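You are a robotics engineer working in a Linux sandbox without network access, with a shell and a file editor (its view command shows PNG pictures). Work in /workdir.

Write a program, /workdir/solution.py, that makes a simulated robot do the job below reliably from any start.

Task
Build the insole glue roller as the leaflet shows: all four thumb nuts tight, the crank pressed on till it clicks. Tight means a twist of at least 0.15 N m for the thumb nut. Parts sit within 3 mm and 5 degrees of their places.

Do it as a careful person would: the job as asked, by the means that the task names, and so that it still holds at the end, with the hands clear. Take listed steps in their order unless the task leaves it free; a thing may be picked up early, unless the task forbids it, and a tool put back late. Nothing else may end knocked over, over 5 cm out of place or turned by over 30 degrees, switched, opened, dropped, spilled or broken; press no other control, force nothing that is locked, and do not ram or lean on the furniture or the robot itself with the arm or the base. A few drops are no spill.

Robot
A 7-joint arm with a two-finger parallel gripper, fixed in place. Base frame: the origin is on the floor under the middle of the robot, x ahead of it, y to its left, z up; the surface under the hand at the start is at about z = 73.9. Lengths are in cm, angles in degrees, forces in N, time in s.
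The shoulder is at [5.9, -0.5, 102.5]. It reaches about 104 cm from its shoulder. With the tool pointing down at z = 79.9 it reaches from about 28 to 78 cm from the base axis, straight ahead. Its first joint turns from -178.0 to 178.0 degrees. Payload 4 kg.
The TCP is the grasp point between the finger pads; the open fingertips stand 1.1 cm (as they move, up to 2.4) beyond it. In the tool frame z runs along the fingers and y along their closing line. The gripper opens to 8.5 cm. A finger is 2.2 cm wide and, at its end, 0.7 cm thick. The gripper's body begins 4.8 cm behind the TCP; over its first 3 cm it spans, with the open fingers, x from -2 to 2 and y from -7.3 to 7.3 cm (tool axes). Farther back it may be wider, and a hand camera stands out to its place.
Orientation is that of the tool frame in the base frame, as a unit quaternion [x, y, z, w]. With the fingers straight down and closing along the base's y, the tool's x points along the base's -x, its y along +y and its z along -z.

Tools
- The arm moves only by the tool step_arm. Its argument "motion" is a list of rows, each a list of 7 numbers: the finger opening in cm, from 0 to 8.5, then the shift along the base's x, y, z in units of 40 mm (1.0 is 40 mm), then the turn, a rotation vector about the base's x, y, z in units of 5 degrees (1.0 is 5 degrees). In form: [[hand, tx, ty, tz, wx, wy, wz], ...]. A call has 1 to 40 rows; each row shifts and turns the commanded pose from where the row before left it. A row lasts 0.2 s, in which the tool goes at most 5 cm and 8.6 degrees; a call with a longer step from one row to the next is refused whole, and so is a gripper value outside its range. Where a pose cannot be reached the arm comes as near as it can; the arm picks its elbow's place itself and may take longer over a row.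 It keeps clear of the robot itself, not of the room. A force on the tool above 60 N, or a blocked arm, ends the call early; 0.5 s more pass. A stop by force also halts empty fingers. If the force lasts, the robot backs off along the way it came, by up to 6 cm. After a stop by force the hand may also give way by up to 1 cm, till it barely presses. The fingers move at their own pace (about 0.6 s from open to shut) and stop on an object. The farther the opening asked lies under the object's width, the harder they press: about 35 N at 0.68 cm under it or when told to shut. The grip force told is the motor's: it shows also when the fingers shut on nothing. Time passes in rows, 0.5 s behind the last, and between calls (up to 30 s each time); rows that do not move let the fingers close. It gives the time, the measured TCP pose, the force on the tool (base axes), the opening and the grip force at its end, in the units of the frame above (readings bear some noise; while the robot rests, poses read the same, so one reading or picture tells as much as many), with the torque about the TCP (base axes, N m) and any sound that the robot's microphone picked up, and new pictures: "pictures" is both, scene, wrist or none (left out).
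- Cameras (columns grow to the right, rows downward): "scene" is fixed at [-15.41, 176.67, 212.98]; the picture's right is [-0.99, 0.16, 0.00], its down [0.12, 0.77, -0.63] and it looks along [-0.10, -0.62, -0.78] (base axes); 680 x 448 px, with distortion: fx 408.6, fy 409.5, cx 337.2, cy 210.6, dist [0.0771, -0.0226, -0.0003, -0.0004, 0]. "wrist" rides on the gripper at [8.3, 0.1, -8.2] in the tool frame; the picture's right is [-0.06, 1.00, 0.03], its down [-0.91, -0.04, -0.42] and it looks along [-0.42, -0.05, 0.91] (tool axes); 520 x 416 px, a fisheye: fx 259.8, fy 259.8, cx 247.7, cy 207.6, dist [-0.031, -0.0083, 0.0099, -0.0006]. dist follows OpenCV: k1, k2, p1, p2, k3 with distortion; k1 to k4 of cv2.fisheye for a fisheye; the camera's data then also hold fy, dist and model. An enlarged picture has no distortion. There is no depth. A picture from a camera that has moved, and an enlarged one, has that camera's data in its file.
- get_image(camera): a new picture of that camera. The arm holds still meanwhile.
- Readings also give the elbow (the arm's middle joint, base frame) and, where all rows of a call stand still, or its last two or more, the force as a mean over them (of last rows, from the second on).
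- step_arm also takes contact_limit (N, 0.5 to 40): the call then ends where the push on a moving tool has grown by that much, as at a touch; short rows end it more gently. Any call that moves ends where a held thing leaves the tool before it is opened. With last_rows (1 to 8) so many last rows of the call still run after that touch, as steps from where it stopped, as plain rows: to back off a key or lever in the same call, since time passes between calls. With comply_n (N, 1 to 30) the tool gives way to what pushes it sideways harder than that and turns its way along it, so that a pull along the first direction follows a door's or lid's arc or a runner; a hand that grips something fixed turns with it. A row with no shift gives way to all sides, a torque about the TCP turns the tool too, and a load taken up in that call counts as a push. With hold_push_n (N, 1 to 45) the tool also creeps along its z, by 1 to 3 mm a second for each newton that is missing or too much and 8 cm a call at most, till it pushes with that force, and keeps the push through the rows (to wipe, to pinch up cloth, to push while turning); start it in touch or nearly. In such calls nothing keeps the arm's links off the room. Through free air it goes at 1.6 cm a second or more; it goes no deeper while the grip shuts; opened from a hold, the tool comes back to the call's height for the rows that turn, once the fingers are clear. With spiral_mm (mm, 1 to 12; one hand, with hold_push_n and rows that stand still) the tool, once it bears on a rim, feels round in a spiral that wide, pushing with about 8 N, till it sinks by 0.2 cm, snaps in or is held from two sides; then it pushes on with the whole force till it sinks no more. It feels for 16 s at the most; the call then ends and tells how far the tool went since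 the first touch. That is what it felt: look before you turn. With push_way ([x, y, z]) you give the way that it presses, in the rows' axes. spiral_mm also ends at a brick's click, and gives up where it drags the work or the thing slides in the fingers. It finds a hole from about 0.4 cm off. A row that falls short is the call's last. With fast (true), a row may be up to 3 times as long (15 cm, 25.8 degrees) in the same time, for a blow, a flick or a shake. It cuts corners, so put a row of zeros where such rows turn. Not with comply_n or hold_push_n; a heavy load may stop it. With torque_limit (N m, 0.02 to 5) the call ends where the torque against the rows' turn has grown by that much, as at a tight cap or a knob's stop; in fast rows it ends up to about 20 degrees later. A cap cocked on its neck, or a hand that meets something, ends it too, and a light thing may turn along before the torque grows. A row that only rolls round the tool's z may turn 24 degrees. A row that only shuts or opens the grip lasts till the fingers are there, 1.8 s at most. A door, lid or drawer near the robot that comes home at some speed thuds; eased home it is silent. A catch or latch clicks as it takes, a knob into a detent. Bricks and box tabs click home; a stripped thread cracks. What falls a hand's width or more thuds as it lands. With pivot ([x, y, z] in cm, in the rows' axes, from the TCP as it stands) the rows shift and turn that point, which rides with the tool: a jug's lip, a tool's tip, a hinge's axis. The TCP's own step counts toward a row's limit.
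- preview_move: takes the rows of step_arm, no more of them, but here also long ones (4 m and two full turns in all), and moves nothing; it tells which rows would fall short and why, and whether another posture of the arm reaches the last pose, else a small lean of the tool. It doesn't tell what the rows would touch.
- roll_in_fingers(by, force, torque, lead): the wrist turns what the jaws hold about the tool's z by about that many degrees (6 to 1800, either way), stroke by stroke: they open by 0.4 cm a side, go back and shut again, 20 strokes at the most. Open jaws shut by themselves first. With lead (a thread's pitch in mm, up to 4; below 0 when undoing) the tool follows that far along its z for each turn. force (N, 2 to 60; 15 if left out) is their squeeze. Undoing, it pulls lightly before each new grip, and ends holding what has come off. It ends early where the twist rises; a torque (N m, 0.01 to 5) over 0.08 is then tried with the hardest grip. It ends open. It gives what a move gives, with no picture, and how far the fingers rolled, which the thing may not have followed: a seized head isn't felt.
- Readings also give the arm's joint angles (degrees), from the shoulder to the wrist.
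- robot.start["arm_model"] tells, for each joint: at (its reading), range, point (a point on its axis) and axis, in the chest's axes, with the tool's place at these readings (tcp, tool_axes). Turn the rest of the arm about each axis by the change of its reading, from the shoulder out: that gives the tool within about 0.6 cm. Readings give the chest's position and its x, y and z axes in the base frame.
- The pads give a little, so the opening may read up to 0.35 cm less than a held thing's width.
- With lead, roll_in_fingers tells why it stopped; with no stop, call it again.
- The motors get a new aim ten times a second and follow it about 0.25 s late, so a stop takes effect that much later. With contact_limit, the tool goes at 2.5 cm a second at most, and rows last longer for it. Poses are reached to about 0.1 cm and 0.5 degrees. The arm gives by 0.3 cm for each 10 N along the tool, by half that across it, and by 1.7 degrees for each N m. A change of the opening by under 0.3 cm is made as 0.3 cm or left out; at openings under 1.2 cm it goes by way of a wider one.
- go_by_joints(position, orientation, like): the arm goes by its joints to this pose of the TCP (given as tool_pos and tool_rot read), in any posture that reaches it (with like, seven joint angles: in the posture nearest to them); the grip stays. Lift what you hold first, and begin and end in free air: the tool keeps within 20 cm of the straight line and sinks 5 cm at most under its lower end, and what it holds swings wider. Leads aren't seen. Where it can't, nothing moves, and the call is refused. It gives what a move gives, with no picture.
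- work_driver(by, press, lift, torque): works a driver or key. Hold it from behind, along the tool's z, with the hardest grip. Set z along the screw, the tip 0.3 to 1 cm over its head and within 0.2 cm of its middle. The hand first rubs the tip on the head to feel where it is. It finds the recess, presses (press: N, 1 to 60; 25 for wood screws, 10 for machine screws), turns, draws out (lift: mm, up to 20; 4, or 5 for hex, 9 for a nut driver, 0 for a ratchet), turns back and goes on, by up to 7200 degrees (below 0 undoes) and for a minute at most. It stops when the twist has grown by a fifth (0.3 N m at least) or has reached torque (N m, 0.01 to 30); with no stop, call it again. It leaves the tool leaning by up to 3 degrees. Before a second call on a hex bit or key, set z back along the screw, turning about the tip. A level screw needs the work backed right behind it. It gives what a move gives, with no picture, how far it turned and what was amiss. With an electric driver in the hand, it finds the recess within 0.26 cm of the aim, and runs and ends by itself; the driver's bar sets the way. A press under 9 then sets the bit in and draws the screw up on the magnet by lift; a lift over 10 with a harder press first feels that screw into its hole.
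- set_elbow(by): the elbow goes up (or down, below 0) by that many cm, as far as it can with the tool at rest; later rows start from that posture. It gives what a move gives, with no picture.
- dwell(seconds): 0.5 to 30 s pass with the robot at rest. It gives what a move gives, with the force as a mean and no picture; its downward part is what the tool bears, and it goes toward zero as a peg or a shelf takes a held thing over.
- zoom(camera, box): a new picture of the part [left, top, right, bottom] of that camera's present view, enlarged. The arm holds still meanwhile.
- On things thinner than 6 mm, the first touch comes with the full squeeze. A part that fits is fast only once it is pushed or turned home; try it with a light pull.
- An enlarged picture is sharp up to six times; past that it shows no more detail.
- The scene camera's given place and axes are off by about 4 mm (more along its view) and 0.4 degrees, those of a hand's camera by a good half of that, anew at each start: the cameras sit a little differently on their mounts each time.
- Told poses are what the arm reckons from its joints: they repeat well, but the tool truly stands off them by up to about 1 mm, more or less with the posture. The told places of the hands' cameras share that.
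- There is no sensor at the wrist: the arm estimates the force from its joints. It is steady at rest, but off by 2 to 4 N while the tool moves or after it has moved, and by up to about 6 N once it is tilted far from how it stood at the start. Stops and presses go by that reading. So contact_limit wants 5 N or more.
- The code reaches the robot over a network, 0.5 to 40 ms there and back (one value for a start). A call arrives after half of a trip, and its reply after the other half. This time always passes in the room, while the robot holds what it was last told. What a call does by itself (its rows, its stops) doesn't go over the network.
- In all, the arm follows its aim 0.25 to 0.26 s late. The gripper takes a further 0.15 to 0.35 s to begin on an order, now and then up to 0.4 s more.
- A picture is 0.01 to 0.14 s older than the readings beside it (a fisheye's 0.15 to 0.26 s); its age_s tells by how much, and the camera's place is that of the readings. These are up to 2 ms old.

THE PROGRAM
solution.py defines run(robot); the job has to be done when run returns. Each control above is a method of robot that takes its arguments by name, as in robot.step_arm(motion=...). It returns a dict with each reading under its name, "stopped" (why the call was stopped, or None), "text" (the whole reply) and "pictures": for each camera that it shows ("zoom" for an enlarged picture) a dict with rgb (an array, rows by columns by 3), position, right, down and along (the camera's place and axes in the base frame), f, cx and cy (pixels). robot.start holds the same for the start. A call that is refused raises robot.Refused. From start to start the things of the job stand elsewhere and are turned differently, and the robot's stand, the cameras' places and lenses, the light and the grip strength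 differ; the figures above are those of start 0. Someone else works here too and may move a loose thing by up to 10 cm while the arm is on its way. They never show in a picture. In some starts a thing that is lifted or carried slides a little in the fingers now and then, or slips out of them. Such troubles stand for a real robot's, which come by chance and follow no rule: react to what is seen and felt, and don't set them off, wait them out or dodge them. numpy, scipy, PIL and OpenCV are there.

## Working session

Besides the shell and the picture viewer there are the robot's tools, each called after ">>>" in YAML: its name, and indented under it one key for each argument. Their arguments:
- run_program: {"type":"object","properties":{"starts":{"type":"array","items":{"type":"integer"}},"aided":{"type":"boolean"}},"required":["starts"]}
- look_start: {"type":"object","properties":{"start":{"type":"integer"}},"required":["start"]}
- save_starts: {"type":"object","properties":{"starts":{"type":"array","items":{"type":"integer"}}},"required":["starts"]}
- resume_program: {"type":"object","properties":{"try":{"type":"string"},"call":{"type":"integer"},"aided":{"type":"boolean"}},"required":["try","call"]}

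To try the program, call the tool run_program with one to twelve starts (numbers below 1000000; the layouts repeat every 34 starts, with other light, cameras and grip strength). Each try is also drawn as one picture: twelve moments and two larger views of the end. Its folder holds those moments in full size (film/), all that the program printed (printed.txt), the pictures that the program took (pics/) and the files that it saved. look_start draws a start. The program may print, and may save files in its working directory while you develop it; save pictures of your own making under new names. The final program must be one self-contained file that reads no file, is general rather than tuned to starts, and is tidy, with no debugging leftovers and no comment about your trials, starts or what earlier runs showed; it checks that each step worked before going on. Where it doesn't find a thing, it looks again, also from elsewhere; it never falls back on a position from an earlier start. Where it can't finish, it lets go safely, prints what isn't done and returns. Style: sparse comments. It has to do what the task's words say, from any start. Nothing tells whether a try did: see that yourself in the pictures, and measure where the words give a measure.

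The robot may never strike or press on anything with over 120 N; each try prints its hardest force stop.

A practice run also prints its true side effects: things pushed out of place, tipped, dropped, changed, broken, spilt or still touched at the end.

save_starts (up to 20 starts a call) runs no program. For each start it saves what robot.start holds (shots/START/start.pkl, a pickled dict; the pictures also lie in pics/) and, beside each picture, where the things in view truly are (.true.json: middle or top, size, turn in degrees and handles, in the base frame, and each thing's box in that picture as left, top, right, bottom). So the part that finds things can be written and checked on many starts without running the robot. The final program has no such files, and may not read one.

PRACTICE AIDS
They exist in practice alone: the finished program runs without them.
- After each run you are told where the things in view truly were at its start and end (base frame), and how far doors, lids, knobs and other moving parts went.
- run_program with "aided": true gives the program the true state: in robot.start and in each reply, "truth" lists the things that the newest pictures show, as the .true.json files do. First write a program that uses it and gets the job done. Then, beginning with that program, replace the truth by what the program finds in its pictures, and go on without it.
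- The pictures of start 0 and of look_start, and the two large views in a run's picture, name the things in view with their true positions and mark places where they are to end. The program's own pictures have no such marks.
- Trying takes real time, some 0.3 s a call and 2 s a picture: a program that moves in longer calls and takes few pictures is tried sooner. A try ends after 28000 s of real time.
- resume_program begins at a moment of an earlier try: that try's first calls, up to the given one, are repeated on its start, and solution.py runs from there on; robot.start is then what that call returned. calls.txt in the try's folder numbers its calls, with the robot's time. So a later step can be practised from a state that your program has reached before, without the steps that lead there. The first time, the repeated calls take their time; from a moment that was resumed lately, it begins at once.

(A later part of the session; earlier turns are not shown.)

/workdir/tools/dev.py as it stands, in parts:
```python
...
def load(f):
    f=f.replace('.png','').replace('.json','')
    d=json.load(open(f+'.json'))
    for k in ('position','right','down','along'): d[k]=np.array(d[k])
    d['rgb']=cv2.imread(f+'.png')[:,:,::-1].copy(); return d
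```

```bash
cd /workdir; cat src/80_main.py src/55_plan.py
```

```text
# ---------------------------------------------------------------- building

NUT_IN_HAND = fingertip(2.4) - 0.45


class Builder(Handler):
    """Puts the parts onto the base."""

    def __init__(self, robot):
        super().__init__(robot)
        self.given_up = Counter()

    def aim_at_seat(self, stop):
        """Looks at the load above its seat, and returns where the hand has to go."""
        back = shift(self.load.draw * self.bench.base.pose[:3, 0])
        self.travel(back @ stop.tool)
        self.look_at_load()
        obstacles = self.bench.obstacles(self.bench.base.centre)
        fresh = self.planner.seat(self.load, self.grip, obstacles, like=stop)
        if fresh is NOWHERE:
            raise Trouble(f"the {self.load.name} has slid too far in the fingers")
        self.arm.move(self.raised(back @ fresh.tool), 1)
        return fresh

    def lower_into(self, stop, least=0.0):
        """Threads the load onto its seat and lowers it as far as the hand can go."""
        arm, kind = self.arm, self.load
        entry = kind.way_in(stop.target)
        for nudge in 0 * X, 0 * X, X, -X, Y, -Y:
            stop = self.aim_at_seat(stop)
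            tool, depth = shift(0.13 * unit((stop.tool[:3, :3] @ nudge) * (X + Y))) @ stop.tool, max(stop.drop, least)
            heights = [entry + 0.4, max(entry - 0.5, depth), depth + 0.5, depth or -0.25]
            path = [arm.aim]
            for height, pace in zip(heights, (0.5, 0.16, 0.5, 0.16)):
                if tool[2, 3] + height < path[-1][2, 3]:
                    path += line(path[-1], shift(height * Z) @ tool, pace)
            arm.feel(path)
            left = arm.pose[2, 3] - tool[2, 3]
            log('  left', left, 'want', depth, 'entry', entry, arm.force)
            self.check_hold()
            if left < depth + 0.4 or (kind.slides and left < min(entry - 0.8, 1.6)):
                return stop
            arm.move(self.raised(arm.aim), 1)
        raise Trouble(f"the {kind.name} does not go onto its seat")

    def off_seat(self, kind, seat):
        """How far short of its seat a part is seen, or None if it is not there."""
        pose, others = self.bench.base.pose @ seat, self.bench.bodies(self.bench.base.centre, 3)
        way, axes = X if kind.draw else Z, pose[:3, :3]
        picture = self.arm.zoom(apply(pose, kind.shape.hull), 25)
        near = picture.search(kind.shape, pose, np.outer(np.arange(0, 3.1, 0.1), axes @ way), [0 * Z], 0.15, others)[1]
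        poses = [fit([picture], kind.shape, start, (*(0.02 + 0.3 * way), 0, 0, 0.3), axes, others=others)
                 for start in (pose, near)]
        scores = [picture.support(kind.shape, found, others, 0.15) + 0.05 * (found is poses[0]) for found in poses]
        log('  seen', d6(pose, poses[np.argmax(scores)])[[0, 1, 2, 5]], np.array(scores))
        return (inv(pose) @ poses[np.argmax(scores)])[:3, 3] @ way if max(scores) > 0.66 else None

    def put_on(self, stop):
        stop = self.lower_into(stop, NUT_FREE * (self.load is nut))
        self.let_go(stop.gap)

    def mount(self, stop):
        """Brings the load onto its seat and sees that it sits there."""
        kind = self.load
        if kind is crank:
            self.press_on(stop)
        else:
            self.put_on(stop)
        self.arm.set_grip(OPEN, 4)
        off = self.off_seat(kind, stop.target)
        if off is None or off > 0.45 + NUT_FREE * (kind is nut):
            if off or kind.slides:
                short = shift((off or kind.way_in(stop.target) / 2) * (X if kind.draw else Z))
                self.bench.add(Thing(kind, self.bench.base.pose @ short @ stop.target, self.bench.table, SURE))
            raise Trouble(f"the {kind.name} does not sit on its seat")

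    def round_nut(self, seat, off=NUT_FREE):
        """The hand's pose for a nut that stands so far above its seat."""
        middle = apply(self.bench.base.pose @ seat, (np.clip(off, 0.3, NUT_FREE) + 0.9 + NUT_IN_HAND) * Z)
        return self.arm.leaned(hand_pose(middle, lean_and_yaw(self.arm.aim)[1]), NUT_IN_HAND, 0.9)

    def reach_for_nut(self, seat):
        self.arm.grip = 3.4
        self.travel(self.round_nut(seat))
        off = self.off_seat(nut, seat)
        if off is None or self.arm.lower(self.round_nut(seat, off)):
            raise Trouble("a thumb nut cannot be taken on its post")

    def tighten(self, seat):
        """Runs a nut down tight. A stretched arm drifts as it rolls and can shove the base, so it is set back often."""
        arm, torque = self.arm, 2 * TIGHT
        self.reach_for_nut(seat)
        for _ in range(16):
            stretched = arm.spare(arm.aim) < 1.5
            tight, off = arm.roll(450 if stretched else 1800, torque), self.off_seat(nut, seat)
            astray = norm(apply(inv(self.bench.base.pose @ seat) @ arm.pose, NUT_IN_HAND * Z)[:2])
            log('  astray', astray, 'lean', angle(arm.pose[:3, 2], -Z), 'spare', arm.spare(arm.pose), arm.reading['joint angles'][3], 'z', arm.pose[2, 3])
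            if off is None or astray > 0.4:
                arm.set_grip(3.4)
                self.let_go(0.2)
                self.follow_base()
                self.reach_for_nut(seat)
            elif tight and off < 0.4:
                return self.let_go(0.2)
            elif tight:
                arm.roll(-270, torque)
            else:
                torque = max(0.85 * torque, 1.3 * TIGHT) if off < 0.05 else torque
                if stretched:
                    arm.move(self.round_nut(seat, off), 0.3)
        raise Trouble("a thumb nut does not get tight")

    def press_on(self, stop):
        """Slips the crank onto the shaft and pushes, step by step, till it clicks."""
        arm, axis = self.arm, self.bench.base.pose[:3, 0]
        back = shift(crank.draw * axis)
        for nudge in 0 * Z, Z, -Z, np.cross(Z, axis), np.cross(axis, Z):
            stop = self.aim_at_seat(stop)
            tool, arm.heard = shift(0.13 * nudge) @ stop.tool, ""
            if not arm.lower(back @ tool):
                arm.feel(line(arm.aim, tool, 0.16))
                self.check_hold()
                log('  in', d6(tool, arm.pose), arm.force)
                if (arm.pose - tool)[:3, 3] @ axis < 1.1 and self.push_till_click(-axis):
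                    break
                arm.move(back @ tool, 0.3)
            self.check_hold()
        else:
            raise Trouble("the crank does not click onto the shaft")
        arm.move(shift(ROLLER_PLAY * axis) @ arm.pose, 0.2, rest=2)
        arm.set_grip(self.grip.width + 0.8, 5)
        self.load = None
        arm.move(back @ tool, 0.5)
        arm.move(self.raised(arm.aim), 1.5, rest=2)

    def push_till_click(self, way):
        arm = self.arm
        for step in [0.15] * 6 + [0.3] * 13:
            log('  push', arm.force @ way, (arm.aim - arm.pose)[:3, 3] @ way, arm.pose[:3, 3] @ way, arm.heard)
            if arm.clicked:
                return True
            if arm.force @ way < -50 or arm.follow([shift(step * way) @ arm.aim] * 2):
                break
        return False

    def bring(self, kind):
        """Does the next thing that it takes to get a part of this kind onto a seat. Returns the seat once it is on."""
        bench = self.bench
        if bench.missing(kind) > self.given_up[kind] or not bench.all(kind):
            self.search(kind)
            self.given_up[kind] = bench.missing(kind)
        things = [thing for thing in bench.all(kind) if bench.on_base(thing.centre)] or bench.all(kind)
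        if not things:
            raise Stuck(f"no {kind.name} is to be seen")
        for thing in things:
            seat = bench.seat_under(thing)
            if not thing.checked:
                bench.things.remove(thing)
                if not self.examine(kind, thing.centre) and thing.score > 0.75:
                    bench.add(replace(thing, checked=True))
                return None
            if seat is not None and (kind is not crank or self.arm.clicked):
                bench.things.remove(thing)
                return seat
        plan = self.planner.next_move(things) or self.planner.make_room(things[0])
        if not plan:
            log('SHOVE', things[0].centre)
            return self.shove(things[0])
        direct = any(plan.place.target is seat for seat in kind.seats)
        log(kind.name, 'direct' if direct else 'RELAY', 'cost', plan.grip.cost, plan.pick.cost, plan.place.cost, 'w', plan.grip.width, 'tilt', angle(plan.pick.tool[:3, 2], -Z), angle(plan.place.tool[:3, 2], -Z), 'drop', plan.place.drop)
        with self.planner.trying(plan.pick.tool):
            if not self.take(plan):
                return None
        if not direct:
            self.planner.failed.append(plan.place.tool)
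            return self.set_down(plan.place)
        self.mount(plan.place)
        return plan.place.target

    def build_in(self, kind):
        stuck = 0
        for _ in range(30):
            try:
                seat = self.bring(kind)
                if seat is not None:
                    if kind is nut:
                        self.tighten(seat)
                    return self.bench.built.append((kind, seat))
            except Trouble as trouble:
                log('TROUBLE', trouble)
                stuck += isinstance(trouble, Stuck)
                if stuck > 2:
                    raise
                at_base = norm((self.arm.aim - self.bench.base.pose)[:2, 3]) < 16
                self.free_hand()
                if at_base:
                    with suppress(Trouble):
                        self.follow_base()
        raise Trouble(f"the {kind.name} does not go on")

    def build(self):
        self.find_base()
        self.take_stock()
        log('missing', [k.name for k in KINDS if self.bench.missing(k)])
        for kind in ORDER:
            self.arm.heard = ""
            while self.bench.open_seats(kind):
                self.build_in(kind)


def run(robot):
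    builder = Builder(robot)
    try:
        builder.build()
        print("The glue roller is built: all four thumb nuts are tight and the crank has clicked on.")
    except Exception as trouble:
        with suppress(Exception):
            builder.free_hand()
        left = ", ".join(f"{len(builder.bench.open_seats(k))} x {k.name}" for k in ORDER if builder.bench.open_seats(k))
        print(f"Stopped, because {trouble}. Not built in: {left}.")
    with suppress(Trouble, robot.Refused):
        builder.arm.move(builder.raised(builder.arm.aim, OVER_POSTS + 10))
# ---------------------------------------------------------------- planning

Stop = namedtuple("Stop", "cost tool target gap drop")
Plan = namedtuple("Plan", "cost grip pick place")
NOWHERE = Stop(np.inf, None, None, 0, 0)
AWKWARD = 8.5
RAKE = 1.3


def poised(tool):
    """Where the hand stands just before it slips its fingers over a part."""
    return shift(2 * unit(Z - tool[2, 1] * tool[:3, 1])) @ tool


def rocked(tool, by):
    """The hand leaned along its closing line; a narrow part tips along with it when the fingers shut."""
    return turn(by * unit(np.cross(Z, tool[:3, 1])), apply(tool, 1.7 * Z)) @ tool if by else tool


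class Planner:
    """Chooses grips with which the hand is in reach and clear both where it takes a part and where it leaves it."""

    def __init__(self, arm, bench):
        self.arm, self.bench, self.failed = arm, bench, []

    @contextmanager
    def trying(self, tool):
        """A pose that leads to trouble stays noted as failed."""
        self.failed.append(tool)
        yield
        self.failed.pop()

    def over_table(self, tool, opening):
        return apply(tool, hand_shape(round(min(opening, OPEN), 1)).hull)[:, 2].min() - self.bench.table

    def room(self, tool, opening, obstacles, draw=0 * X):
        """The hand's least clearance when it comes straight down, and then in against draw, to this pose."""
        hand = hand_shape(round(min(opening, OPEN), 1))
        if self.over_table(tool, opening) < 0.18 or self.bench.overhang(apply(tool, hand.hull)).any():
            return -1.0
        tall = obstacles[obstacles[:, 2] > self.arm.wrist(tool)[2] - 8]
        forearm = spaced(self.arm.wrist(tool), self.arm.shoulder, 5)[:6]
        if len(tall) and norm(tall[:, None] - forearm, axis=2).min() < 7.5:
            return -1.0
        way = [self.arm.leaned(shift(draw + up * Z) @ poised(tool)) for up in range(0, 13 if draw.any() else 3, 2)]
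        return clearance(obstacles, [(hand, pose) for pose in [tool, shift(draw) @ tool][:1 + draw.any()] + way], 1.5)

    def postures(self, kind, grip, targets, rocks=(0,)):
        """The tool poses in reach, handiest first, for targets that are given with a pose and a way to come free."""
        found = []
        for (target, pose, way), rock in itertools.product(targets, rocks):
            for tool in (rocked(square, rock) for square in pose @ np.array(kind.symmetries) @ grip.pose):
                if tool[2, 2] > -0.45 or abs(tool[2, 1]) > 0.8:
                    continue
                if self.arm.reaches(tool) and self.arm.reaches(shift(way) @ tool, 0.5):
                    twist = abs(self.arm.twist(tool))
                    cost = angle(tool[:3, 2], -Z) / 30 + twist / 400 + max(0, twist - 135) / 20
                    cost += abs(norm(self.arm.wrist(tool) - self.arm.shoulder) - 52) / 60
                    cost += 2 * sum(norm((tool - other)[:3] * (1, 1, 1, 0.1)) < 0.6 for other in self.failed)
                    found.append((cost + 3 * bool(rock) + abs(rock) / 4, tool, target))
        return sorted(found, key=lambda f: f[0])

    def pick(self, kind, grip, obstacles, least, limit):
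        best, targets = NOWHERE, [(thing, thing.pose, thing.draw if thing.hung else 3 * Z) for thing in obstacles]
        rocks = (0, -7, 7, -14, 14) if least < 0 and grip.width < 3 and kind.oblong else (0,)
        for cost, tool, thing in self.postures(kind, grip, targets, rocks):
            for gap, extra in (0.6, 0), (0.3, 0.6):
                if cost + extra < min(best.cost, limit):
                    room = self.room(tool, grip.width + 2 * gap, obstacles[thing], thing.draw)
                    total = cost + extra + 2 * (1.5 - room) + 20 * max(0, 0.25 - room)
                    shut = [(gripper_shape(grip.width), tool)]
                    if room > least and total < best.cost and clearance(obstacles[thing], shut) > min(room, 0.2) - 0.01:
                        best = Stop(total, tool, thing, gap, 0)
        return best

    def seat(self, kind, grip, obstacles, limit=np.inf, like=None):
        """Where the hand cannot go all the way, it lets the part slide the last bit. A soft sleeve that is held
        aslant tends to catch on its post."""
        best, draw = NOWHERE, kind.draw * self.bench.base.pose[:3, 0]
        targets = [(seat, self.bench.base.pose @ seat, draw if kind.draw else max(1.5, kind.way_in(seat) + 0.4) * Z)
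                   for seat in self.bench.open_seats(kind)]
        for cost, tool, seat in self.postures(kind, grip, targets):
            if like and (seat is not like.target or abs(tool[:3, 1] @ like.tool[:3, 1] - 1) > 0.02):
                continue
            cost += AWKWARD * (kind is sleeve and angle(tool[:3, 2], -Z) > 25)
            for drop in (0, 0.3, 0.6, 0.9, 1.2) if kind.slides else (0,):
                if cost + 2 * drop < min(best.cost, limit):
                    room = self.room(shift(drop * Z) @ tool, grip.width + 0.5, obstacles, draw)
                    total = cost + 2 * drop + max(0, 1 - room)
                    if room > (-0.08 if like and drop >= like.drop else 0.08) and total < best.cost:
                        best = Stop(total, tool, seat, 0.25, drop)
        return best

    def free_spots(self, kind, near):
        """Roomy places on the bare table, within easy reach."""
        (spots, inset), around = self.bench.sure_ground(), kind.shape.radius + 3
        handy = np.abs(norm((spots - self.arm.shoulder)[:, :2], axis=1) - 51) < 15
        bare = cKDTree(self.bench.ground).query_ball_point(spots, around, return_length=True) / (np.pi * around ** 2)
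        room = cKDTree(self.bench.points()[:, :2]).query(spots[:, :2])[0] - kind.shape.radius
        merit = np.minimum(room, 7) + 6 * bare + 0.7 * inset - norm(spots - near, axis=1) / 15
        chosen = []
        for k in np.argsort(-merit):
            if handy[k] and room[k] > 0.5 and len(chosen) < 4 and all(norm(spots[k] - spot) > 10 for spot in chosen):
                chosen.append(spots[k])
        return [(spot, self.bench.obstacles(spot)) for spot in chosen]

    def park(self, kind, grip, spots, rest, limit=np.inf, spins=range(0, 360, 30)):
        """Where the fingers stand out under the part, it is let go just above the table."""
        best = NOWHERE
        for rank, (spot, obstacles) in enumerate(spots):
            poses = [shift(spot) @ turn(spin * Z) @ rest for spin in (spins[:1] if kind.round_in(rest) else spins)]
            for cost, tool, pose in self.postures(kind, grip, [(pose, pose, 3 * Z) for pose in poses])[:30]:
                drop = max(0, 0.2 - self.over_table(tool, grip.width))
                cost += 0.5 * rank + 6 * drop
                if drop < 0.75 and cost < min(best.cost, limit):
                    room = self.room(shift(drop * Z) @ tool, grip.width + 1, obstacles)
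                    if room > 0.5 and cost + 1.5 - room < best.cost:
                        best = Stop(cost + 1.5 - room, tool, pose, 0.5, drop)
        return best

    def transfer(self, things, least, place):
        """The best plan for one of the things; least is the room that the hand needs where it takes it."""
        kind, best = things[0].kind, Plan(np.inf, None, None, None)
        obstacles = {thing: self.bench.obstacles(thing.centre, thing) for thing in things}
        for grip in sorted(kind.grips, key=lambda g: g.cost):
            if grip.cost > best.cost - 0.5:
                break
            pick = self.pick(kind, grip, obstacles, least, best.cost - grip.cost)
            if pick is not NOWHERE and kind.fits_hand(grip):
                stop = place(kind, grip, limit=best.cost - grip.cost - pick.cost)
                if grip.cost + pick.cost + stop.cost < best.cost:
                    best = Plan(grip.cost + pick.cost + stop.cost, grip, pick, stop)
        return best if best.grip else None

    def to_seat(self, things):
        return self.transfer(things, 0.25, partial(self.seat, obstacles=self.bench.obstacles(self.bench.base.centre)))

    def next_move(self, things):
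        """Onto a seat; where that is awkward, first to a place or a face on the table from which it is easier."""
        kind, best = things[0].kind, self.to_seat(things)
        if best and best.cost < AWKWARD:
            return best
        least, limit = (0.25, best.cost - 3) if best else (-0.1, np.inf)
        spots, relays = self.free_spots(kind, things[0].centre), []
        parks = [partial(self.park, spots=spots, rest=rest) for rest in kind.rests]
        for park in parks:
            plan = self.transfer(things, least, park)
            then = plan and self.to_seat([Thing(kind, plan.place.target, self.bench.table)])
            if then and then.cost < limit:
                return plan
            if plan and not best:
                relays.append((plan, park))
        for (plan, park), spin in itertools.product(relays, range(0, 360, 60)):
            stop = park(kind, plan.grip, spins=[spin])
            if stop is not NOWHERE:
                parked = [Thing(kind, stop.target, self.bench.table)]
                if self.to_seat(parked) or (park is not parks[0] and self.transfer(parked, 0.25, parks[0])):
                    return plan._replace(place=stop)
        return relays[0][0] if relays else best

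    def make_room(self, thing):
        """A plan that moves the nearest loose neighbour of a hemmed-in thing aside, or None."""
        points = apply(thing.pose, thing.kind.shape.skin)
        gaps = {other: clearance(points, other.bodies, 6) for other in self.bench.things
                if other is not thing and other.kind.seats and not other.kind.stored_at}
        for other in sorted((other for other in gaps if gaps[other] < 5), key=gaps.get):
            spots = self.free_spots(other.kind, other.centre)
            plan = self.transfer([other], -0.1, partial(self.park, spots=spots, rest=other.kind.rests[0]))
            if plan:
                return plan
        return None

    def shove(self, thing):
        """Two poses between which the fingertips push a thing that cannot be gripped toward open table, or None."""
        bench, reach, found = self.bench, fingertip(RAKE), []
        others, everything = bench.obstacles(thing.centre, thing), bench.obstacles(thing.centre)
        inward = (self.arm.shoulder - thing.centre) * (X + Y)
        for course, yaw, tilt in itertools.product(range(0, 360, 15), range(0, 360, 90), (0, -25, 25)):
            way = heading(course)
            tip = thing.centre + way * (((thing.hull - thing.centre) @ way).min() - 2.2)
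            tip[2] = max(thing.hull[:, 2].min(), bench.table)
            start = self.arm.leaned(hand_pose(tip + 1.5 * Z, course + yaw, tilt) @ shift(-reach * Z), reach)
            start = shift((tip[2] - bench.table + 0.4 - self.over_table(start, RAKE)) * Z) @ start
            rooms = (self.room(shift(on * way) @ start, RAKE, others if on else everything) for on in (0, 3, 6))
            if norm((bench.ground - thing.centre - 9 * way)[:, :2], axis=1).min() < 2 and all(r > 0.15 for r in rooms):
                free = clearance(others, [(thing.kind.shape, shift(5 * way) @ thing.pose)])
                nearer = way @ unit(inward) * max(0, norm(inward) - 60) / 6
                found.append((free - 5 * (free < 0) + nearer - abs(tilt) / 50, start, shift(6 * way) @ start))
        return max(found, key=lambda f: f[0])[1:] if found else None
```

```bash
cd /workdir; cat src/20_parts.py src/60_eyes.py; cat tools/q.py; ls runs/036_start5032 runs/036_start5032/pics | head -20; ls runs/036_start5032/pics | wc -l
```

```text
# ---------------------------------------------------------------- the kit and the hand

SIDES = (-1, 1)
PLATE, POST_TOP, PIN_TOP = 1.45, 15.63, 4.22
NUT_FREE, PITCH_MM, TIGHT = 0.75, 1.25, 0.15
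ROLLER_PLAY = 0.12
POSTS = [(i * 7.8, j * 2.7) for i in SIDES for j in SIDES]
PINS = [(i * 4.5, -5.6) for i in SIDES]


def bearing_block(height, grooves):
    bores = [rod(2, (0, j * 2.7), (0, height), 0.47) for j in SIDES] + [rod(0, (0, z), 0.89, 0.56) for z in grooves]
    lines = [((-0.89, j * 0.56, z), (0.89, j * 0.56, z)) for j in SIDES for z in grooves]
    return Shape([box(0.89, 3.79, (0, height))], bores, lines)


def roller(shaft_end):
    return Shape([rod(0, (0, 0), 5.46, 2.19), rod(0, (0, 0), 6.7, 0.8), rod(0, (0, 0), (-8.8, shaft_end), 0.5)])


BASE = Shape([box(9.48, (-8.18, 5.28), (0.1, PLATE))]
             + [rod(2, p, (1, POST_TOP - 0.22), 0.395) for p in POSTS]
             + [rod(2, p, (POST_TOP - 0.04, POST_TOP), 0.3) for p in POSTS]
             + [rod(2, p, (1, PIN_TOP - 0.3), 0.4) for p in PINS]
             + [rod(2, p, (PIN_TOP - 0.04, PIN_TOP), 0.25) for p in PINS]
             + [box((i * 6.2, i * 6.6), 3.42, (1, 1.75)) for i in SIDES]
             + [box((i * 3.5, i * 6.6), (j * 3.02, j * 3.42), (1, 1.75)) for i in SIDES for j in SIDES], step=0.35)
TROUGH = Shape([box(6.04, 2.9, (0, 2.16))], [box(5.77, 2.63, (0.25, 2.16))], step=0.35)
BOTTOM_BEARING = bearing_block(3.19, [3.19])
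MIDDLE_BEARING = bearing_block(4.39, [0, 4.39])
COVER = bearing_block(1.57, [0])
RIBBED_ROLLER, RUBBER_ROLLER = roller(10.9), roller(8.8)
LONG_SHAFT = Shape([rod(0, (0, 0), (9.1, 10.9), 0.5)], step=0.1)
FEED_PLATE = Shape([box(5.82, (-2.63, -2.37), (0, 5.58)), box(6, (-2.37, 2.65), (5.03, 5.32))]
                   + [box((i * 5.82, i * 6), (-2.37, 2.65), (5.03, 6.05)) for i in SIDES]
                   + [rod(2, (i * 4.5, -0.42), (0, 5.2), 0.8) for i in SIDES], step=0.3)
SLEEVE = Shape([rod(2, (0, 0), (0, 1.93), 0.9)], [rod(2, (0, 0), (0, 1.93), 0.46)], step=0.2)
NUT = Shape([rod(2, (0, 0), (0.35, 1.48), 1.21), rod(2, (0, 0), (0, 1), 0.78)], [rod(2, (0, 0), (0, 1.48), 0.42)],
            step=0.2)
BRIDGE = Shape([box(8, 1.2, (0, 0.98))] + [box((i * 6.7, i * 8.9), 3.8, (0, 0.98)) for i in SIDES],
               [rod(2, p, (0, 0.98), 0.47) for p in POSTS], step=0.3)
CRANK = Shape([rod(0, (0, 0), (0, 1.38), 2.77), rod(0, (0, 0), (1, 2.4), 1.1), rod(0, (0, -2), (1, 4.95), 0.6)])
STAND = Shape([box((-2, 2.2), 1.8, (0, 0.4)), box(0.56, 1.2, (0, 5.9))])
CRADLE = Shape([box(8.4, 6.5, (0, 0.42))] + [box((i * 7.22, i * 8.4), 6.5, (0, 3.25)) for i in SIDES], step=0.4)

DOWN = np.diag([1.0, -1, -1, 1])
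OPEN = 8.5
TABLE_ABOUT = 73.9


def hand_pose(point, yaw, tilt=0.0):
    """Fingers down, the camera's side toward yaw; a tilt lifts that side."""
    return shift(point) @ turn(yaw * Z) @ turn(-tilt * Y) @ DOWN


def fingertip(opening):
    """How far the fingertips stand beyond the TCP; the fingers swing on links."""
    return np.sqrt(5.715 ** 2 - (opening / 2 - 0.6) ** 2) - 3.3


@lru_cache(128)
def gripper_shape(opening):
    tip, pad = fingertip(opening), opening / 2
    links = [(1.12, pad, pad + 0.72, tip - 3.8, tip), (0.75, pad + 0.3, pad + 1.35, tip - 4.2, tip - 0.6),
             (1.4, pad, pad + 3.1, tip - 5.7, tip - 4), (1.8, max(pad - 1.8, 0), 5 + pad / 2, tip - 7.2, tip - 5.7),
             (1.4, 4, 6.4 + pad / 5, -9.5, tip - 7.2)]
    solids = [box(x, (s * y0, s * y1), (z0, z1)) for x, y0, y1, z0, z1 in links for s in SIDES]
    return Shape(solids + [box(2, 4.3, (-10.2, -4.8))])


@lru_cache(128)
def hand_shape(opening):
    wrist = [rod(2, (0, 0), (-20, -10.2), 3.8), rod(2, (0, 0), (-35, -20), 4.6), box((-5.3, -3.1), 1.7, (-12.1, -8.3))]
    cameras = [box((5.6, 9.8), 1.7, (-11.7, -8)), box((3, 7), 1, (-12.6, -9.8)), box((3.2, 7.5), 4.6, (-16.4, -13.9))]
    return Shape(gripper_shape(opening).solids + wrist + cameras)


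# ---------------------------------------------------------------- looking about

class Scout:
    """Carries the camera over the table and keeps the bench up to date."""

    def __init__(self, robot):
        self.arm, self.bench = Arm(robot), Bench(TABLE_ABOUT)
        self.planner = Planner(self.arm, self.bench)
        self.load = self.grip = self.seen = self.origin = None
        self.regripping = False
        self.bench.explored.add(np.vstack([circle(0 * Z, 30), circle(self.arm.aim[:3, 3], 8)]))

    def outline(self):
        """Points all over the hand and its load, in the tool's frame."""
        points = hand_shape(round(self.arm.grip, 1)).hull
        return np.vstack([points, apply(inv(self.grip.pose), self.load.shape.skin)]) if self.load else points

    def raised(self, pose, height=OVER_POSTS):
        """The pose, raised till the hand and its load are at least so high above the table."""
        lowest = apply(self.arm.leaned(pose), self.outline())[:, 2].min()
        return shift(max(0, self.bench.table + height - lowest) * Z) @ pose

    def route(self, goal, laps=0):
        """A load is carried low, so that it cannot fall far, and rises only over what stands in the way."""
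        arm, skyline, points = self.arm, self.bench.skyline(), self.outline()
        path = arm.swing(arm.aim, goal, 3, laps) if self.load else arm.swing(self.raised(arm.aim), goal, 4, laps)
        for pose, _ in itertools.product(path, range(2)):
            placed = apply(arm.leaned(pose), points)
            lift = (skyline(placed) + HEADROOM - placed[:, 2]).max()
            pose[2, 3] += lift if self.load else max(lift, 0)
        index = np.arange(len(path))
        heights = (np.array(path)[:, 2, 3] - 7 * np.abs(index - index[:, None])).max(1)
        path = [shift((z - pose[2, 3]) * Z) @ pose for z, pose in zip(heights, path)]
        lifted = shift((path[0] - arm.aim)[2, 3] * Z) @ arm.aim
        return line(arm.aim, lifted, 2.5) + path + line(path[-1], goal, 3) + [goal] * 2

    def travel(self, goal, height=OVER_POSTS):
        """Goes to so high above goal, over the posts and the leaflet."""
        arm, goal = self.arm, self.raised(goal, height)
        if arm.contorted and not self.load:
            arm.follow(line(arm.aim, self.raised(arm.aim, OVER_LEAFLET), 3))
            arm.straighten()
        path = self.route(goal)
        if abs(arm.twist(goal)) > 140 and not arm.can_follow(path):
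            other_way = self.route(goal, -np.sign(arm.twist(goal)))
            path = other_way if arm.can_follow(other_way) else path
        arm.go(path)
        arm.settle()

    def camera_at(self, eye, yaw, tilt):
        pose = hand_pose(eye, yaw, tilt) @ shift(-self.arm.mount[:3, 3])
        for _ in range(3):
            pose = shift(-self.bench.overhang(apply(pose, hand_shape(OPEN).hull))) @ pose
        return pose

    def station(self, azimuth, distance, height=42, tilt=18):
        """Puts the camera above a place on the table; a place near the robot is seen from a little farther out."""
        out = np.clip(distance, 47, 78)
        eye = self.arm.shoulder * (X + Y) + out * heading(azimuth) + (self.bench.table + height) * Z
        self.arm.grip = OPEN
        self.travel(self.camera_at(eye, azimuth, tilt + 1.3 * (distance - out)))

    def polar(self, point):
        return self.arm.azimuth(point), norm((point - self.arm.shoulder)[:2])

    def find_base(self):
        first = self.arm.azimuth(self.arm.aim[:3, 3])
        for distance, swing in itertools.product((52, 66, 42), (0, 25, -25, 50, -50, 75, -75)):
            with suppress(Trouble):
                self.station(first + swing, distance)
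            patch = Patch(self.arm.look(), self.bench.table, [])
            self.bench.explore(patch)
            if any(self.measure_base(thing.pose) for thing in patch.explain({base: [np.eye(4)]})):
                return
        raise Trouble("the base is not to be seen")

    def overlook(self, pose):
        azimuth, distance = self.polar(pose[:3, 3])
        self.station(azimuth, min(distance + 6, 70), 44, 24)
        return self.arm.look()

    def views_round(self, pose):
        pictures = []
        for side in self.arm.azimuth(pose[:3, 3]) + np.array([135, 45, -45, -135]):
            self.travel(hand_pose(apply(pose, 24 * Z) + 2 * heading(side), side))
            pictures.append(self.arm.zoom(apply(pose, BASE.hull)))
        return pictures

    def measure_base(self, pose):
        """Takes the camera's true mount from views round the base, and the table's height from a touch on it."""
        arm, bench = self.arm, self.bench
        wide, close = self.overlook(pose), arm.zoom(apply(pose, BASE.hull), 20)
        pose = max((fit([close], BASE, pose @ turn(spin * Z, BASE.centre), (5, 5, 2, 0, 0, 20),
                        reaches=(1.2, 0.9, 0.6, 0.4, 0.25, 0.15)) for spin in (0, 180)),
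                   key=partial(close.support, BASE))
        bench.explore(Patch(wide, pose[2, 3], []))
        score, *sheet = find_leaflet(wide, pose[:3, 3], arm.azimuth(pose[:3, 3]))
        bench.leaflet = [sheet] if score > 0.35 else []
        pictures = self.views_round(pose)
        change, pose = calibrate(pictures, pose)
        if np.mean([picture.support(BASE, pose) for picture in pictures]) < 0.6:
            return False
        arm.mount, bench.table, arm.grip = arm.mount @ change, pose[2, 3], 0.0
        touch = min((pose @ hand_pose((PLATE + fingertip(0)) * Z, yaw) for yaw in (0, 180)),
                    key=lambda tool: abs(arm.twist(tool)))
        self.travel(touch)
        touched = arm.lower(touch, slow=1.6, beyond=2.0, limit=6)
        error = arm.touch_height() - touch[2, 3]
        arm.move(self.raised(touch))
        if not touched or abs(error) > 1.5:
            return False
        arm.mount, bench.table = shift(-error * Z) @ arm.mount, bench.table + error
        bench.add(Thing(base, shift(error * Z) @ pose, bench.table))
        return True

    def follow_base(self):
        """The base stands loose. Measures it anew, and takes the new pose if that fits clearly better."""
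        thing, shape = self.bench.base, self.bench.machine()
        coarse = self.overlook(thing.pose).search(shape, thing.pose, lattice(0.5, 10 * X, 10 * Y),
                                                  np.outer(np.arange(-30, 31, 3), Z), 0.6)[1]
        pictures = self.views_round(coarse)
        poses = [thing.pose] + [fit(pictures, shape, start, reaches=(0.6, 0.4, 0.25, 0.15, 0.1, 0.08))
                                for start in (thing.pose, coarse)]
        scores = [np.mean([picture.support(shape, pose) for picture in pictures]) + 0.04 * (pose is thing.pose)
                  for pose in poses]
        log('  BASE', *[d6(thing.pose, p)[[0, 1, 5]] for p in (coarse, *poses[1:])], np.array(scores))
        if max(scores) > SURE:
            thing.pose = poses[np.argmax(scores)]

    def relocate(self, thing):
        """Takes a close look at a thing and corrects its pose. Tells whether it is still about there."""
        kind, others = thing.kind, self.bench.bodies(thing.centre, 14, thing)
        picture = self.arm.zoom(thing.hull, 22)
        spins = np.outer([0] if kind.round_in(thing.pose) else (0, -3, 3, -6, 6, -10, 10), Z)
        coarse = picture.search(kind.shape, thing.pose, lattice(0.23, X, Y), spins, 0.35, others)[1]
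        poses = [refine(picture, kind, start, others) for start in (thing.pose, coarse)]
        scores = [picture.support(kind.shape, pose, others, 0.15) for pose in poses]
        if max(scores) > SURE:
            before, thing.pose = thing.centre, poses[np.argmax(scores)]
            thing.checked &= norm(thing.centre - before) < 0.7
        return max(scores) > SURE

    def observe(self, fallen=()):
        """Checks the things in view and looks into what is unexplained. Tells whether anything has changed."""
        bench, picture = self.bench, self.arm.look()
        before = {thing: thing.centre for thing in bench.things}
        for thing in before:
            shape, others = thing.kind.shape, bench.bodies(thing.centre, 14, thing) + bench.leaflet
            in_view = picture.shows(apply(thing.pose, shape.probes), others).mean() > 0.6
            if in_view and thing.kind.seats and angle(thing.centre - picture.eye, -Z) < 50:
                if picture.support(shape, thing.pose, others, 0.4) < 0.55 and not self.relocate(thing):
                    bench.things.remove(thing)
        for outline in bench.strangers(picture)[:14]:
            near = outline.mean(0)
            unexplained = picture.shows(outline + 0.6 * Z, bench.bodies(near, 14)).mean() > 0.3
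            if unexplained and any(map(bench.missing, KINDS)):
                bench.identify(self.arm.zoom(outline, 20), near, [kind for kind in fallen if bench.missing(kind)])
        return len(before) != len(bench.things) or any(norm(t.centre - before.get(t, 0)) > 0.4 for t in bench.things)

    def examine(self, kind, near):
        """Looks at a place from several sides for a part in any attitude. Tells whether there is one."""
        arm, bench, views, pictures = self.arm, self.bench, [], []
        sides = arm.azimuth(near) + np.arange(-150, 151, 30)
        poses = [self.camera_at(near + 17 * heading(side) + 27 * Z, side, -13) for side in sides]
        poses = [pose for pose in poses if arm.reaches(pose, -6)] or poses[:2] + poses[-2:]
        arm.grip = OPEN
        for pick in np.unique(np.rint(np.linspace(0, len(poses) - 1, 4)).astype(int)):
            with suppress(Trouble):
                self.travel(poses[pick])
            wide = arm.look()
            stain, unknown = bench.stain(wide, kind)
            places = wide.on_level(np.argwhere(shrunk(stain, 4))[:, ::-1], near[2])
            places = places[norm(places - near, axis=1) < kind.shape.radius + 5 + 0.4 * (near[2] - bench.table)]
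            if len(places):
                views.append((wide, stain, unknown))
                pictures.append(arm.zoom(places, 15 + 3 * kind.shape.radius))
        if len(views) > 1:
            poses = swarm(views, kind.shape, near, bench.relief(bench.table, 1, 2))
            thing = likeliest(pictures, kind, poses, bench.table, bench.bodies(near, 16))
            log('  examined', kind.name, near, len(views), thing.centre, angle(thing.pose[:3, 2], Z), thing.score)
            if thing.score > SURE and stained_share(views, apply(thing.pose, kind.shape.probes)) > 0.45:
                bench.add(thing)
                return True
        return False

    def survey(self, kinds, first=()):
        """Goes from one view of the table to the next, as long as a thing of these kinds is missing."""
        middle = self.arm.azimuth(self.bench.base.centre)
        places = [*map(self.polar, first)] + [(middle + swing, distance) for swing, distance in (
            (0, 46), (30, 46), (-33, 46), (-30, 68), (0, 68), (30, 68), (16, 38), (-16, 38), (-55, 38), (-52, 60),
            (-42, 78), (-16, 78), (16, 78), (52, 60), (60, 38))]
        for place in places:
            if any(map(self.bench.missing, kinds)):
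                with suppress(Trouble):
                    self.station(*place)
                yield

    def take_stock(self):
        for _ in self.survey(KINDS):
            self.observe()
        for thing in self.bench.things:
            thing.checked = True

    def search(self, kind):
        """Looks for a lost part, which may lie on any face, on other things or on the base."""
        bench, tried = self.bench, []
        for _ in self.survey([kind], [self.arm.aim[:3, 3], bench.base.centre]):
            self.observe([kind])
            picture = bench.missing(kind) and self.arm.look()
            for outline in bench.blots(picture, bench.stain(picture, kind)[0])[:3] if picture else ():
                ray = np.linspace(outline.mean(0), picture.eye, 26)
                near = ray[5 if any(map(bench.on_base, ray[:9])) else 1]
                if bench.missing(kind) and all(norm(near - other) > 5 for other in tried):
                    tried.append(near)
                    self.examine(kind, near)


import sys,glob,cv2,numpy as np
r,a,b,s=sys.argv[1],*map(int,sys.argv[2:5])
fs=[f for f in sorted(glob.glob(f'/workdir/runs/{r}/pics/*.png')) if a<=int(f.split('/')[-1].split('_')[0])<=b]
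cols=1500//s; out=np.full((-(-len(fs)//cols)*s,cols*s,3),255,np.uint8)
for i,f in enumerate(fs):
    im=cv2.imread(f); k=s/max(im.shape[:2]); im=cv2.resize(im,None,fx=k,fy=k,interpolation=cv2.INTER_AREA)[:s,:s].copy()
    cv2.putText(im,f.split('/')[-1][:3],(3,16),0,0.55,(0,255,255),2)
    out[i//cols*s:i//cols*s+im.shape[0],i%cols*s:i%cols*s+im.shape[1]]=im
cv2.imwrite('/workdir/tmp/a.png',out)
runs/036_start5032:
pics
printed.txt
solution.py

runs/036_start5032/pics:
000_scene.json
000_scene.png
000_wrist.json
000_wrist.png
003_zoom.json
003_zoom.png
005_zoom.json
005_zoom.png
006_zoom.json
006_zoom.png
009_zoom.json
009_zoom.png
011_zoom.json
011_zoom.png
410
```

```bash
cd /workdir; cat runs/036_start5032/printed.txt; python tools/q.py 036_start5032 135 175 370
```

```text
(no output)
```

View /workdir/tmp/a.png

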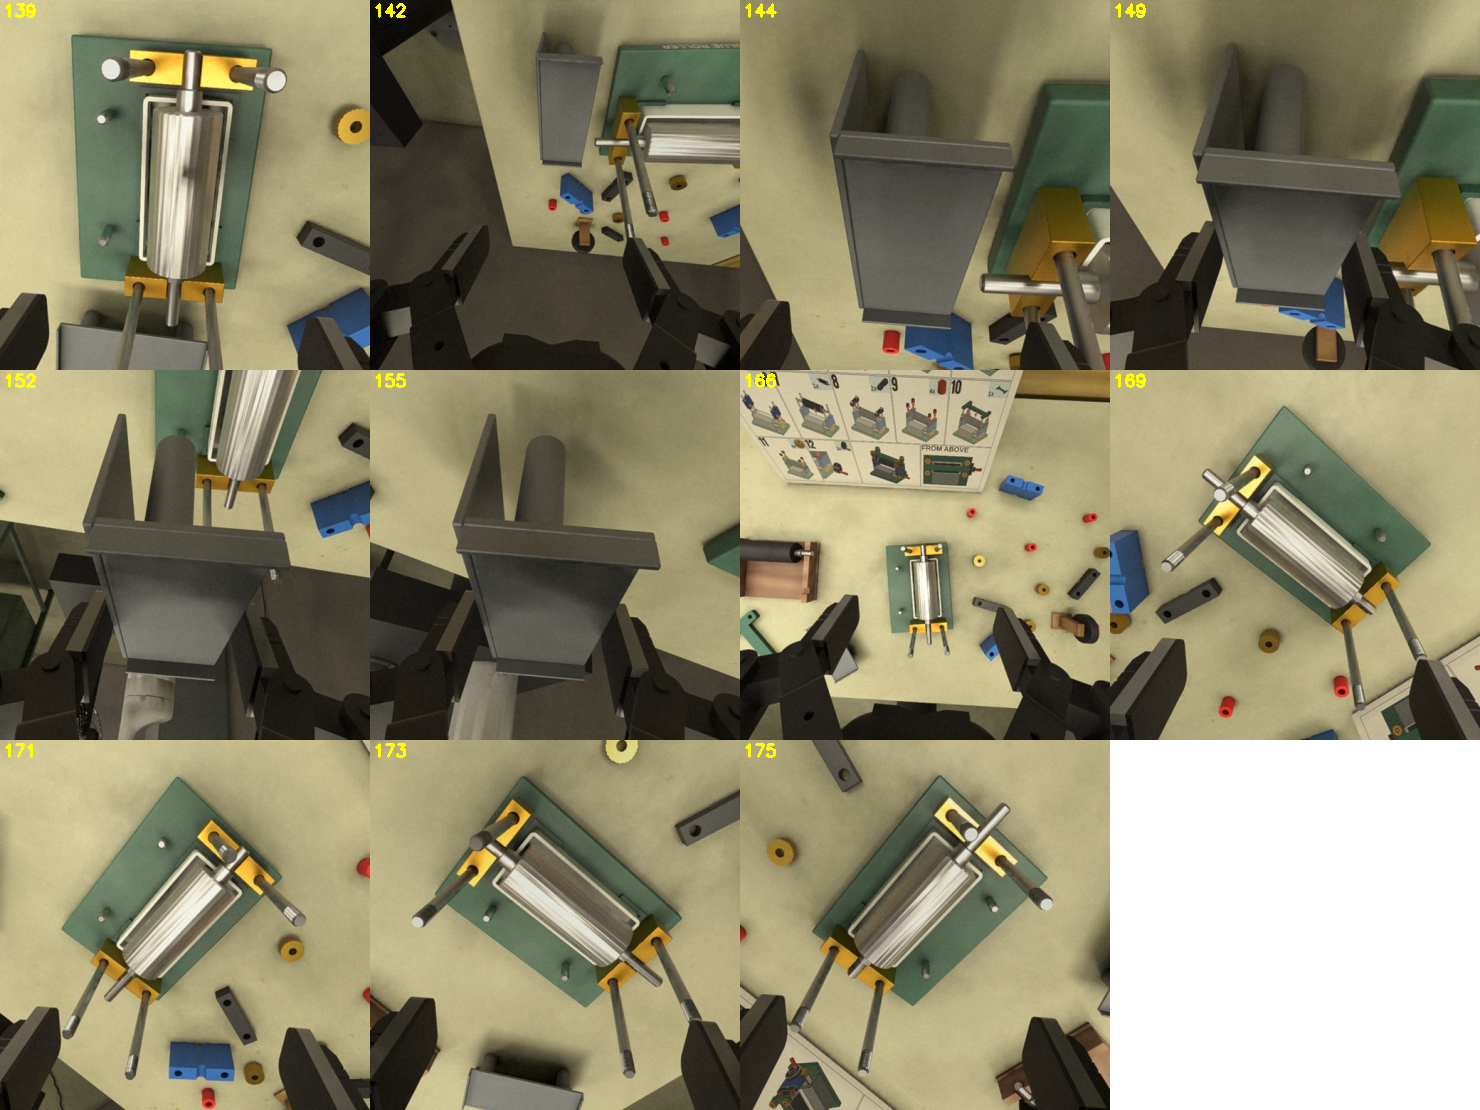

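```bash
cd /workdir; python tools/q.py 036_start5032 176 222 300; python - <<'E'
import json,glob
for f in sorted(glob.glob('/workdir/runs/036_start5032/pics/*.json')):
    n=int(f.split('/')[-1][:3])
    if 140<=n<=212:
        d=json.load(open(f)); print(f.split('/')[-1], {k:([round(x,2) for x in v] if isinstance(v,list) else v) for k,v in d.items() if k in('position','along','time_s','time')})
E
```

```text
142_zoom.json {'position': [42.0, 9.17, 96.53], 'along': [-0.02, -0.8, -0.6]}
144_zoom.json {'position': [41.95, 9.14, 87.06], 'along': [-0.02, -0.8, -0.6]}
149_zoom.json {'position': [41.88, 9.1, 83.95], 'along': [-0.02, -0.8, -0.6]}
152_zoom.json {'position': [68.1, 1.15, 101.78], 'along': [-0.79, -0.03, -0.61]}
155_zoom.json {'position': [55.14, 19.92, 86.84], 'along': [-0.7, -0.39, -0.6]}
166_zoom.json {'position': [62.6, -5.34, 117.68], 'along': [0.02, 0.01, -1.0]}
169_zoom.json {'position': [50.32, 2.7, 106.39], 'along': [0.24, -0.31, -0.92]}
171_zoom.json {'position': [64.2, 1.55, 106.41], 'along': [-0.31, -0.24, -0.92]}
173_zoom.json {'position': [63.1, -12.38, 106.45], 'along': [-0.24, 0.31, -0.92]}
175_zoom.json {'position': [49.24, -11.21, 106.4], 'along': [0.31, 0.24, -0.92]}
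178_zoom.json {'position': [34.22, 1.19, 103.83], 'along': [0.39, 0.44, -0.81]}
179_zoom.json {'position': [34.22, 1.19, 103.83], 'along': [0.39, 0.44, -0.81]}
181_zoom.json {'position': [57.74, 3.23, 103.89], 'along': [-0.43, 0.39, -0.81]}
182_zoom.json {'position': [57.73, 3.23, 103.9], 'along': [-0.43, 0.39, -0.81]}
184_zoom.json {'position': [47.98, 30.46, 103.78], 'along': [-0.12, -0.58, -0.81]}
185_zoom.json {'position': [47.98, 30.46, 103.78], 'along': [-0.12, -0.58, -0.81]}
187_zoom.json {'position': [28.54, 16.98, 103.81], 'along': [0.57, -0.12, -0.81]}
188_zoom.json {'position': [28.54, 16.98, 103.81], 'along': [0.57, -0.12, -0.81]}
191_zoom.json {'position': [51.78, 17.95, 100.97], 'along': [-0.35, -0.18, -0.92]}
193_zoom.json {'position': [51.79, 17.91, 91.6], 'along': [-0.35, -0.18, -0.92]}
198_zoom.json {'position': [51.77, 17.8, 89.13], 'along': [-0.35, -0.18, -0.92]}
200_zoom.json {'position': [64.21, 0.97, 106.51], 'along': [-0.39, -0.01, -0.92]}
209_zoom.json {'position': [62.61, -5.24, 117.73], 'along': [0.02, 0.01, -1.0]}
212_zoom.json {'position': [50.32, 2.65, 106.45], 'along': [0.24, -0.31, -0.92]}
```

View /workdir/tmp/a.png

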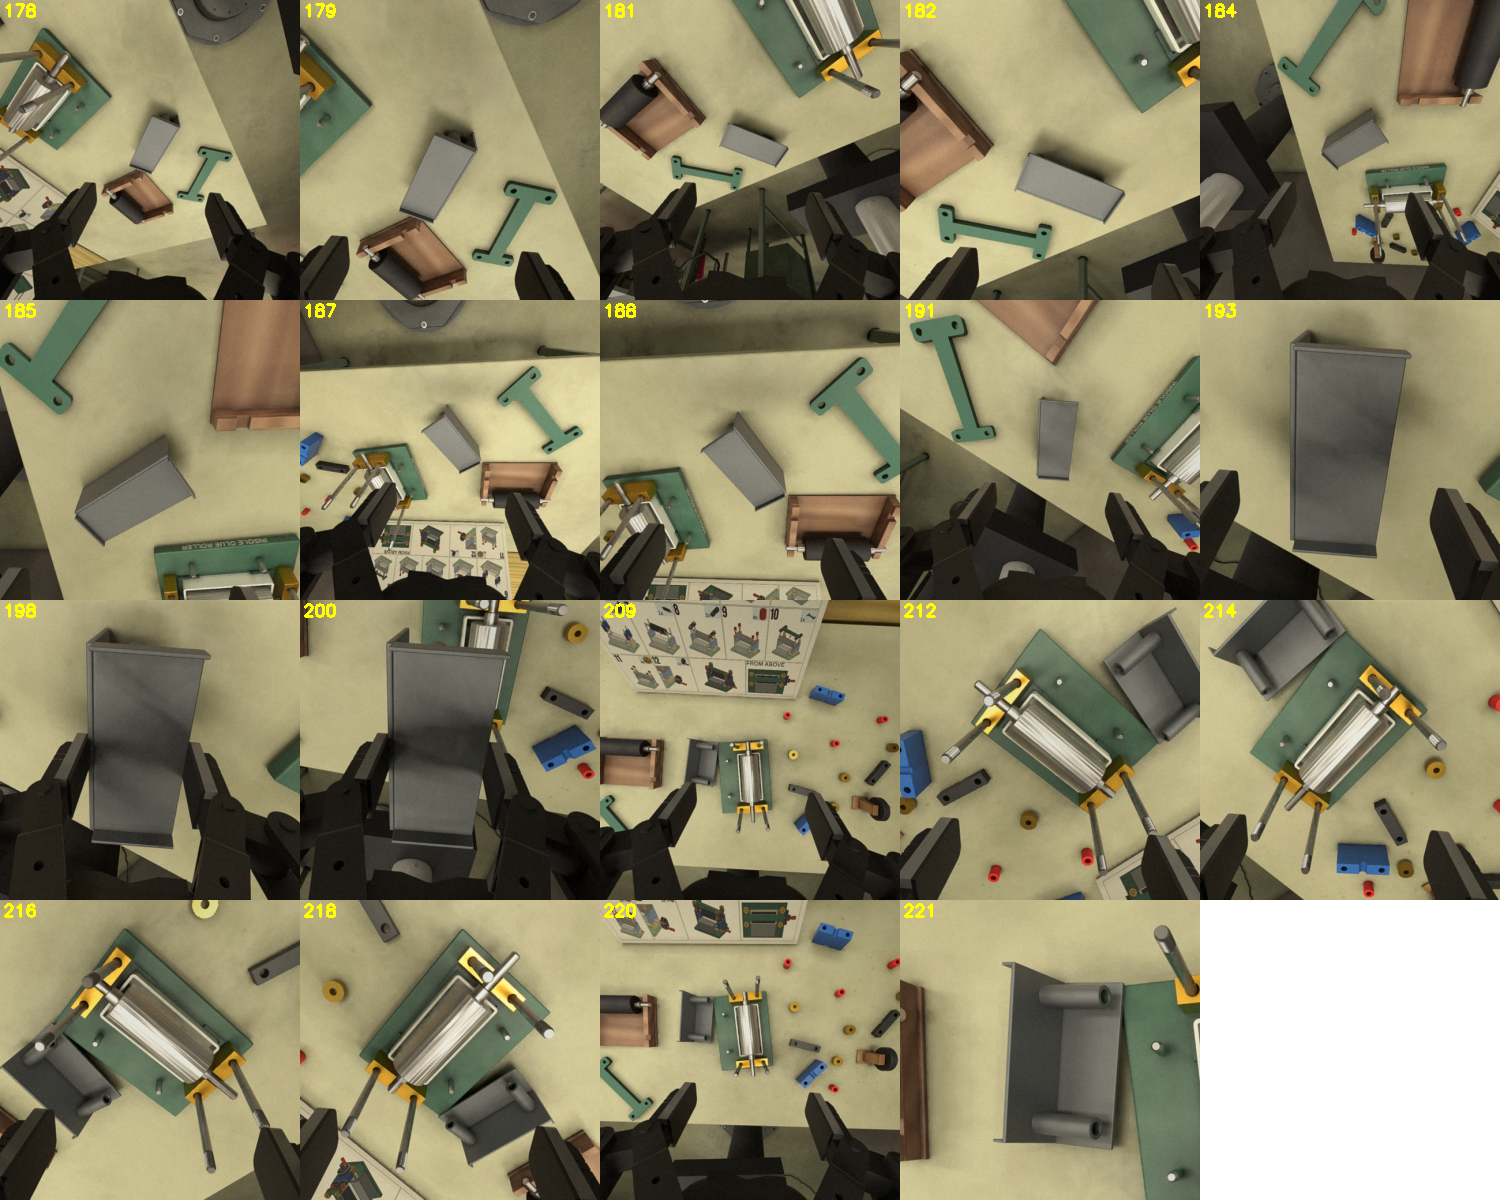

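```bash
cd /workdir; python tools/q.py 036_start5032 222 310 250; python - <<'E'
import json,glob
for f in sorted(glob.glob('/workdir/runs/036_start5032/pics/*.json')):
    n=int(f.split('/')[-1][:3])
    if 220<=n<=310:
        d=json.load(open(f)); print(f.split('/')[-1][:3], *[[round(x,1) for x in d[k]] for k in('position','along')], end=' | ')
E
```

```text
220 [54.9, -6.0, 115.7] [-0.1, 0.0, -1.0] | 221 [54.9, -6.0, 115.6] [-0.1, 0.0, -1.0] | 224 [47.4, -2.2, 103.4] [0.5, 0.4, -0.8] | 225 [47.4, -2.2, 103.4] [0.5, 0.4, -0.8] | 227 [70.8, -4.9, 103.4] [-0.4, 0.5, -0.8] | 228 [70.8, -4.9, 103.4] [-0.4, 0.5, -0.8] | 230 [66.5, 23.7, 103.4] [-0.2, -0.5, -0.8] | 231 [66.5, 23.7, 103.4] [-0.2, -0.5, -0.8] | 233 [44.9, 14.3, 103.4] [0.5, -0.2, -0.8] | 234 [44.9, 14.3, 103.4] [0.5, -0.2, -0.8] | 237 [56.5, 24.9, 93.2] [-0.1, -0.9, -0.3] | 239 [56.6, 24.8, 83.7] [-0.1, -0.9, -0.3] | 252 [55.0, 13.3, 115.8] [-0.1, -0.0, -1.0] | 253 [55.0, 13.3, 115.8] [-0.1, -0.0, -1.0] | 255 [46.9, -3.0, 103.5] [0.5, 0.3, -0.8] | 256 [46.9, -3.0, 103.5] [0.5, 0.3, -0.8] | 258 [70.3, -6.2, 103.4] [-0.3, 0.5, -0.8] | 259 [70.3, -6.2, 103.4] [-0.3, 0.5, -0.8] | 261 [66.5, 22.6, 103.5] [-0.2, -0.5, -0.8] | 262 [66.5, 22.6, 103.5] [-0.2, -0.5, -0.8] | 265 [44.7, 13.5, 103.4] [0.5, -0.2, -0.8] | 266 [44.7, 13.5, 103.4] [0.5, -0.2, -0.8] | 271 [54.7, 13.6, 104.5] [-0.0, -0.4, -0.9] | 273 [54.7, 13.6, 95.0] [-0.0, -0.4, -0.9] | 281 [46.9, -2.9, 104.0] [0.5, 0.3, -0.8] | 282 [46.9, -2.9, 104.0] [0.5, 0.3, -0.8] | 284 [70.4, -5.8, 103.9] [-0.4, 0.5, -0.8] | 285 [70.4, -5.8, 103.9] [-0.4, 0.5, -0.8] | 288 [66.4, 22.9, 104.0] [-0.2, -0.5, -0.8] | 289 [66.4, 22.9, 104.0] [-0.2, -0.5, -0.8] | 292 [44.5, 13.7, 103.9] [0.5, -0.2, -0.8] | 293 [44.5, 13.7, 103.9] [0.5, -0.2, -0.8] | 298 [54.7, 13.4, 104.5] [0.0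, -0.4, -0.9] | 300 [54.6, 13.3, 95.1] [0.0, -0.4, -0.9] | 
```

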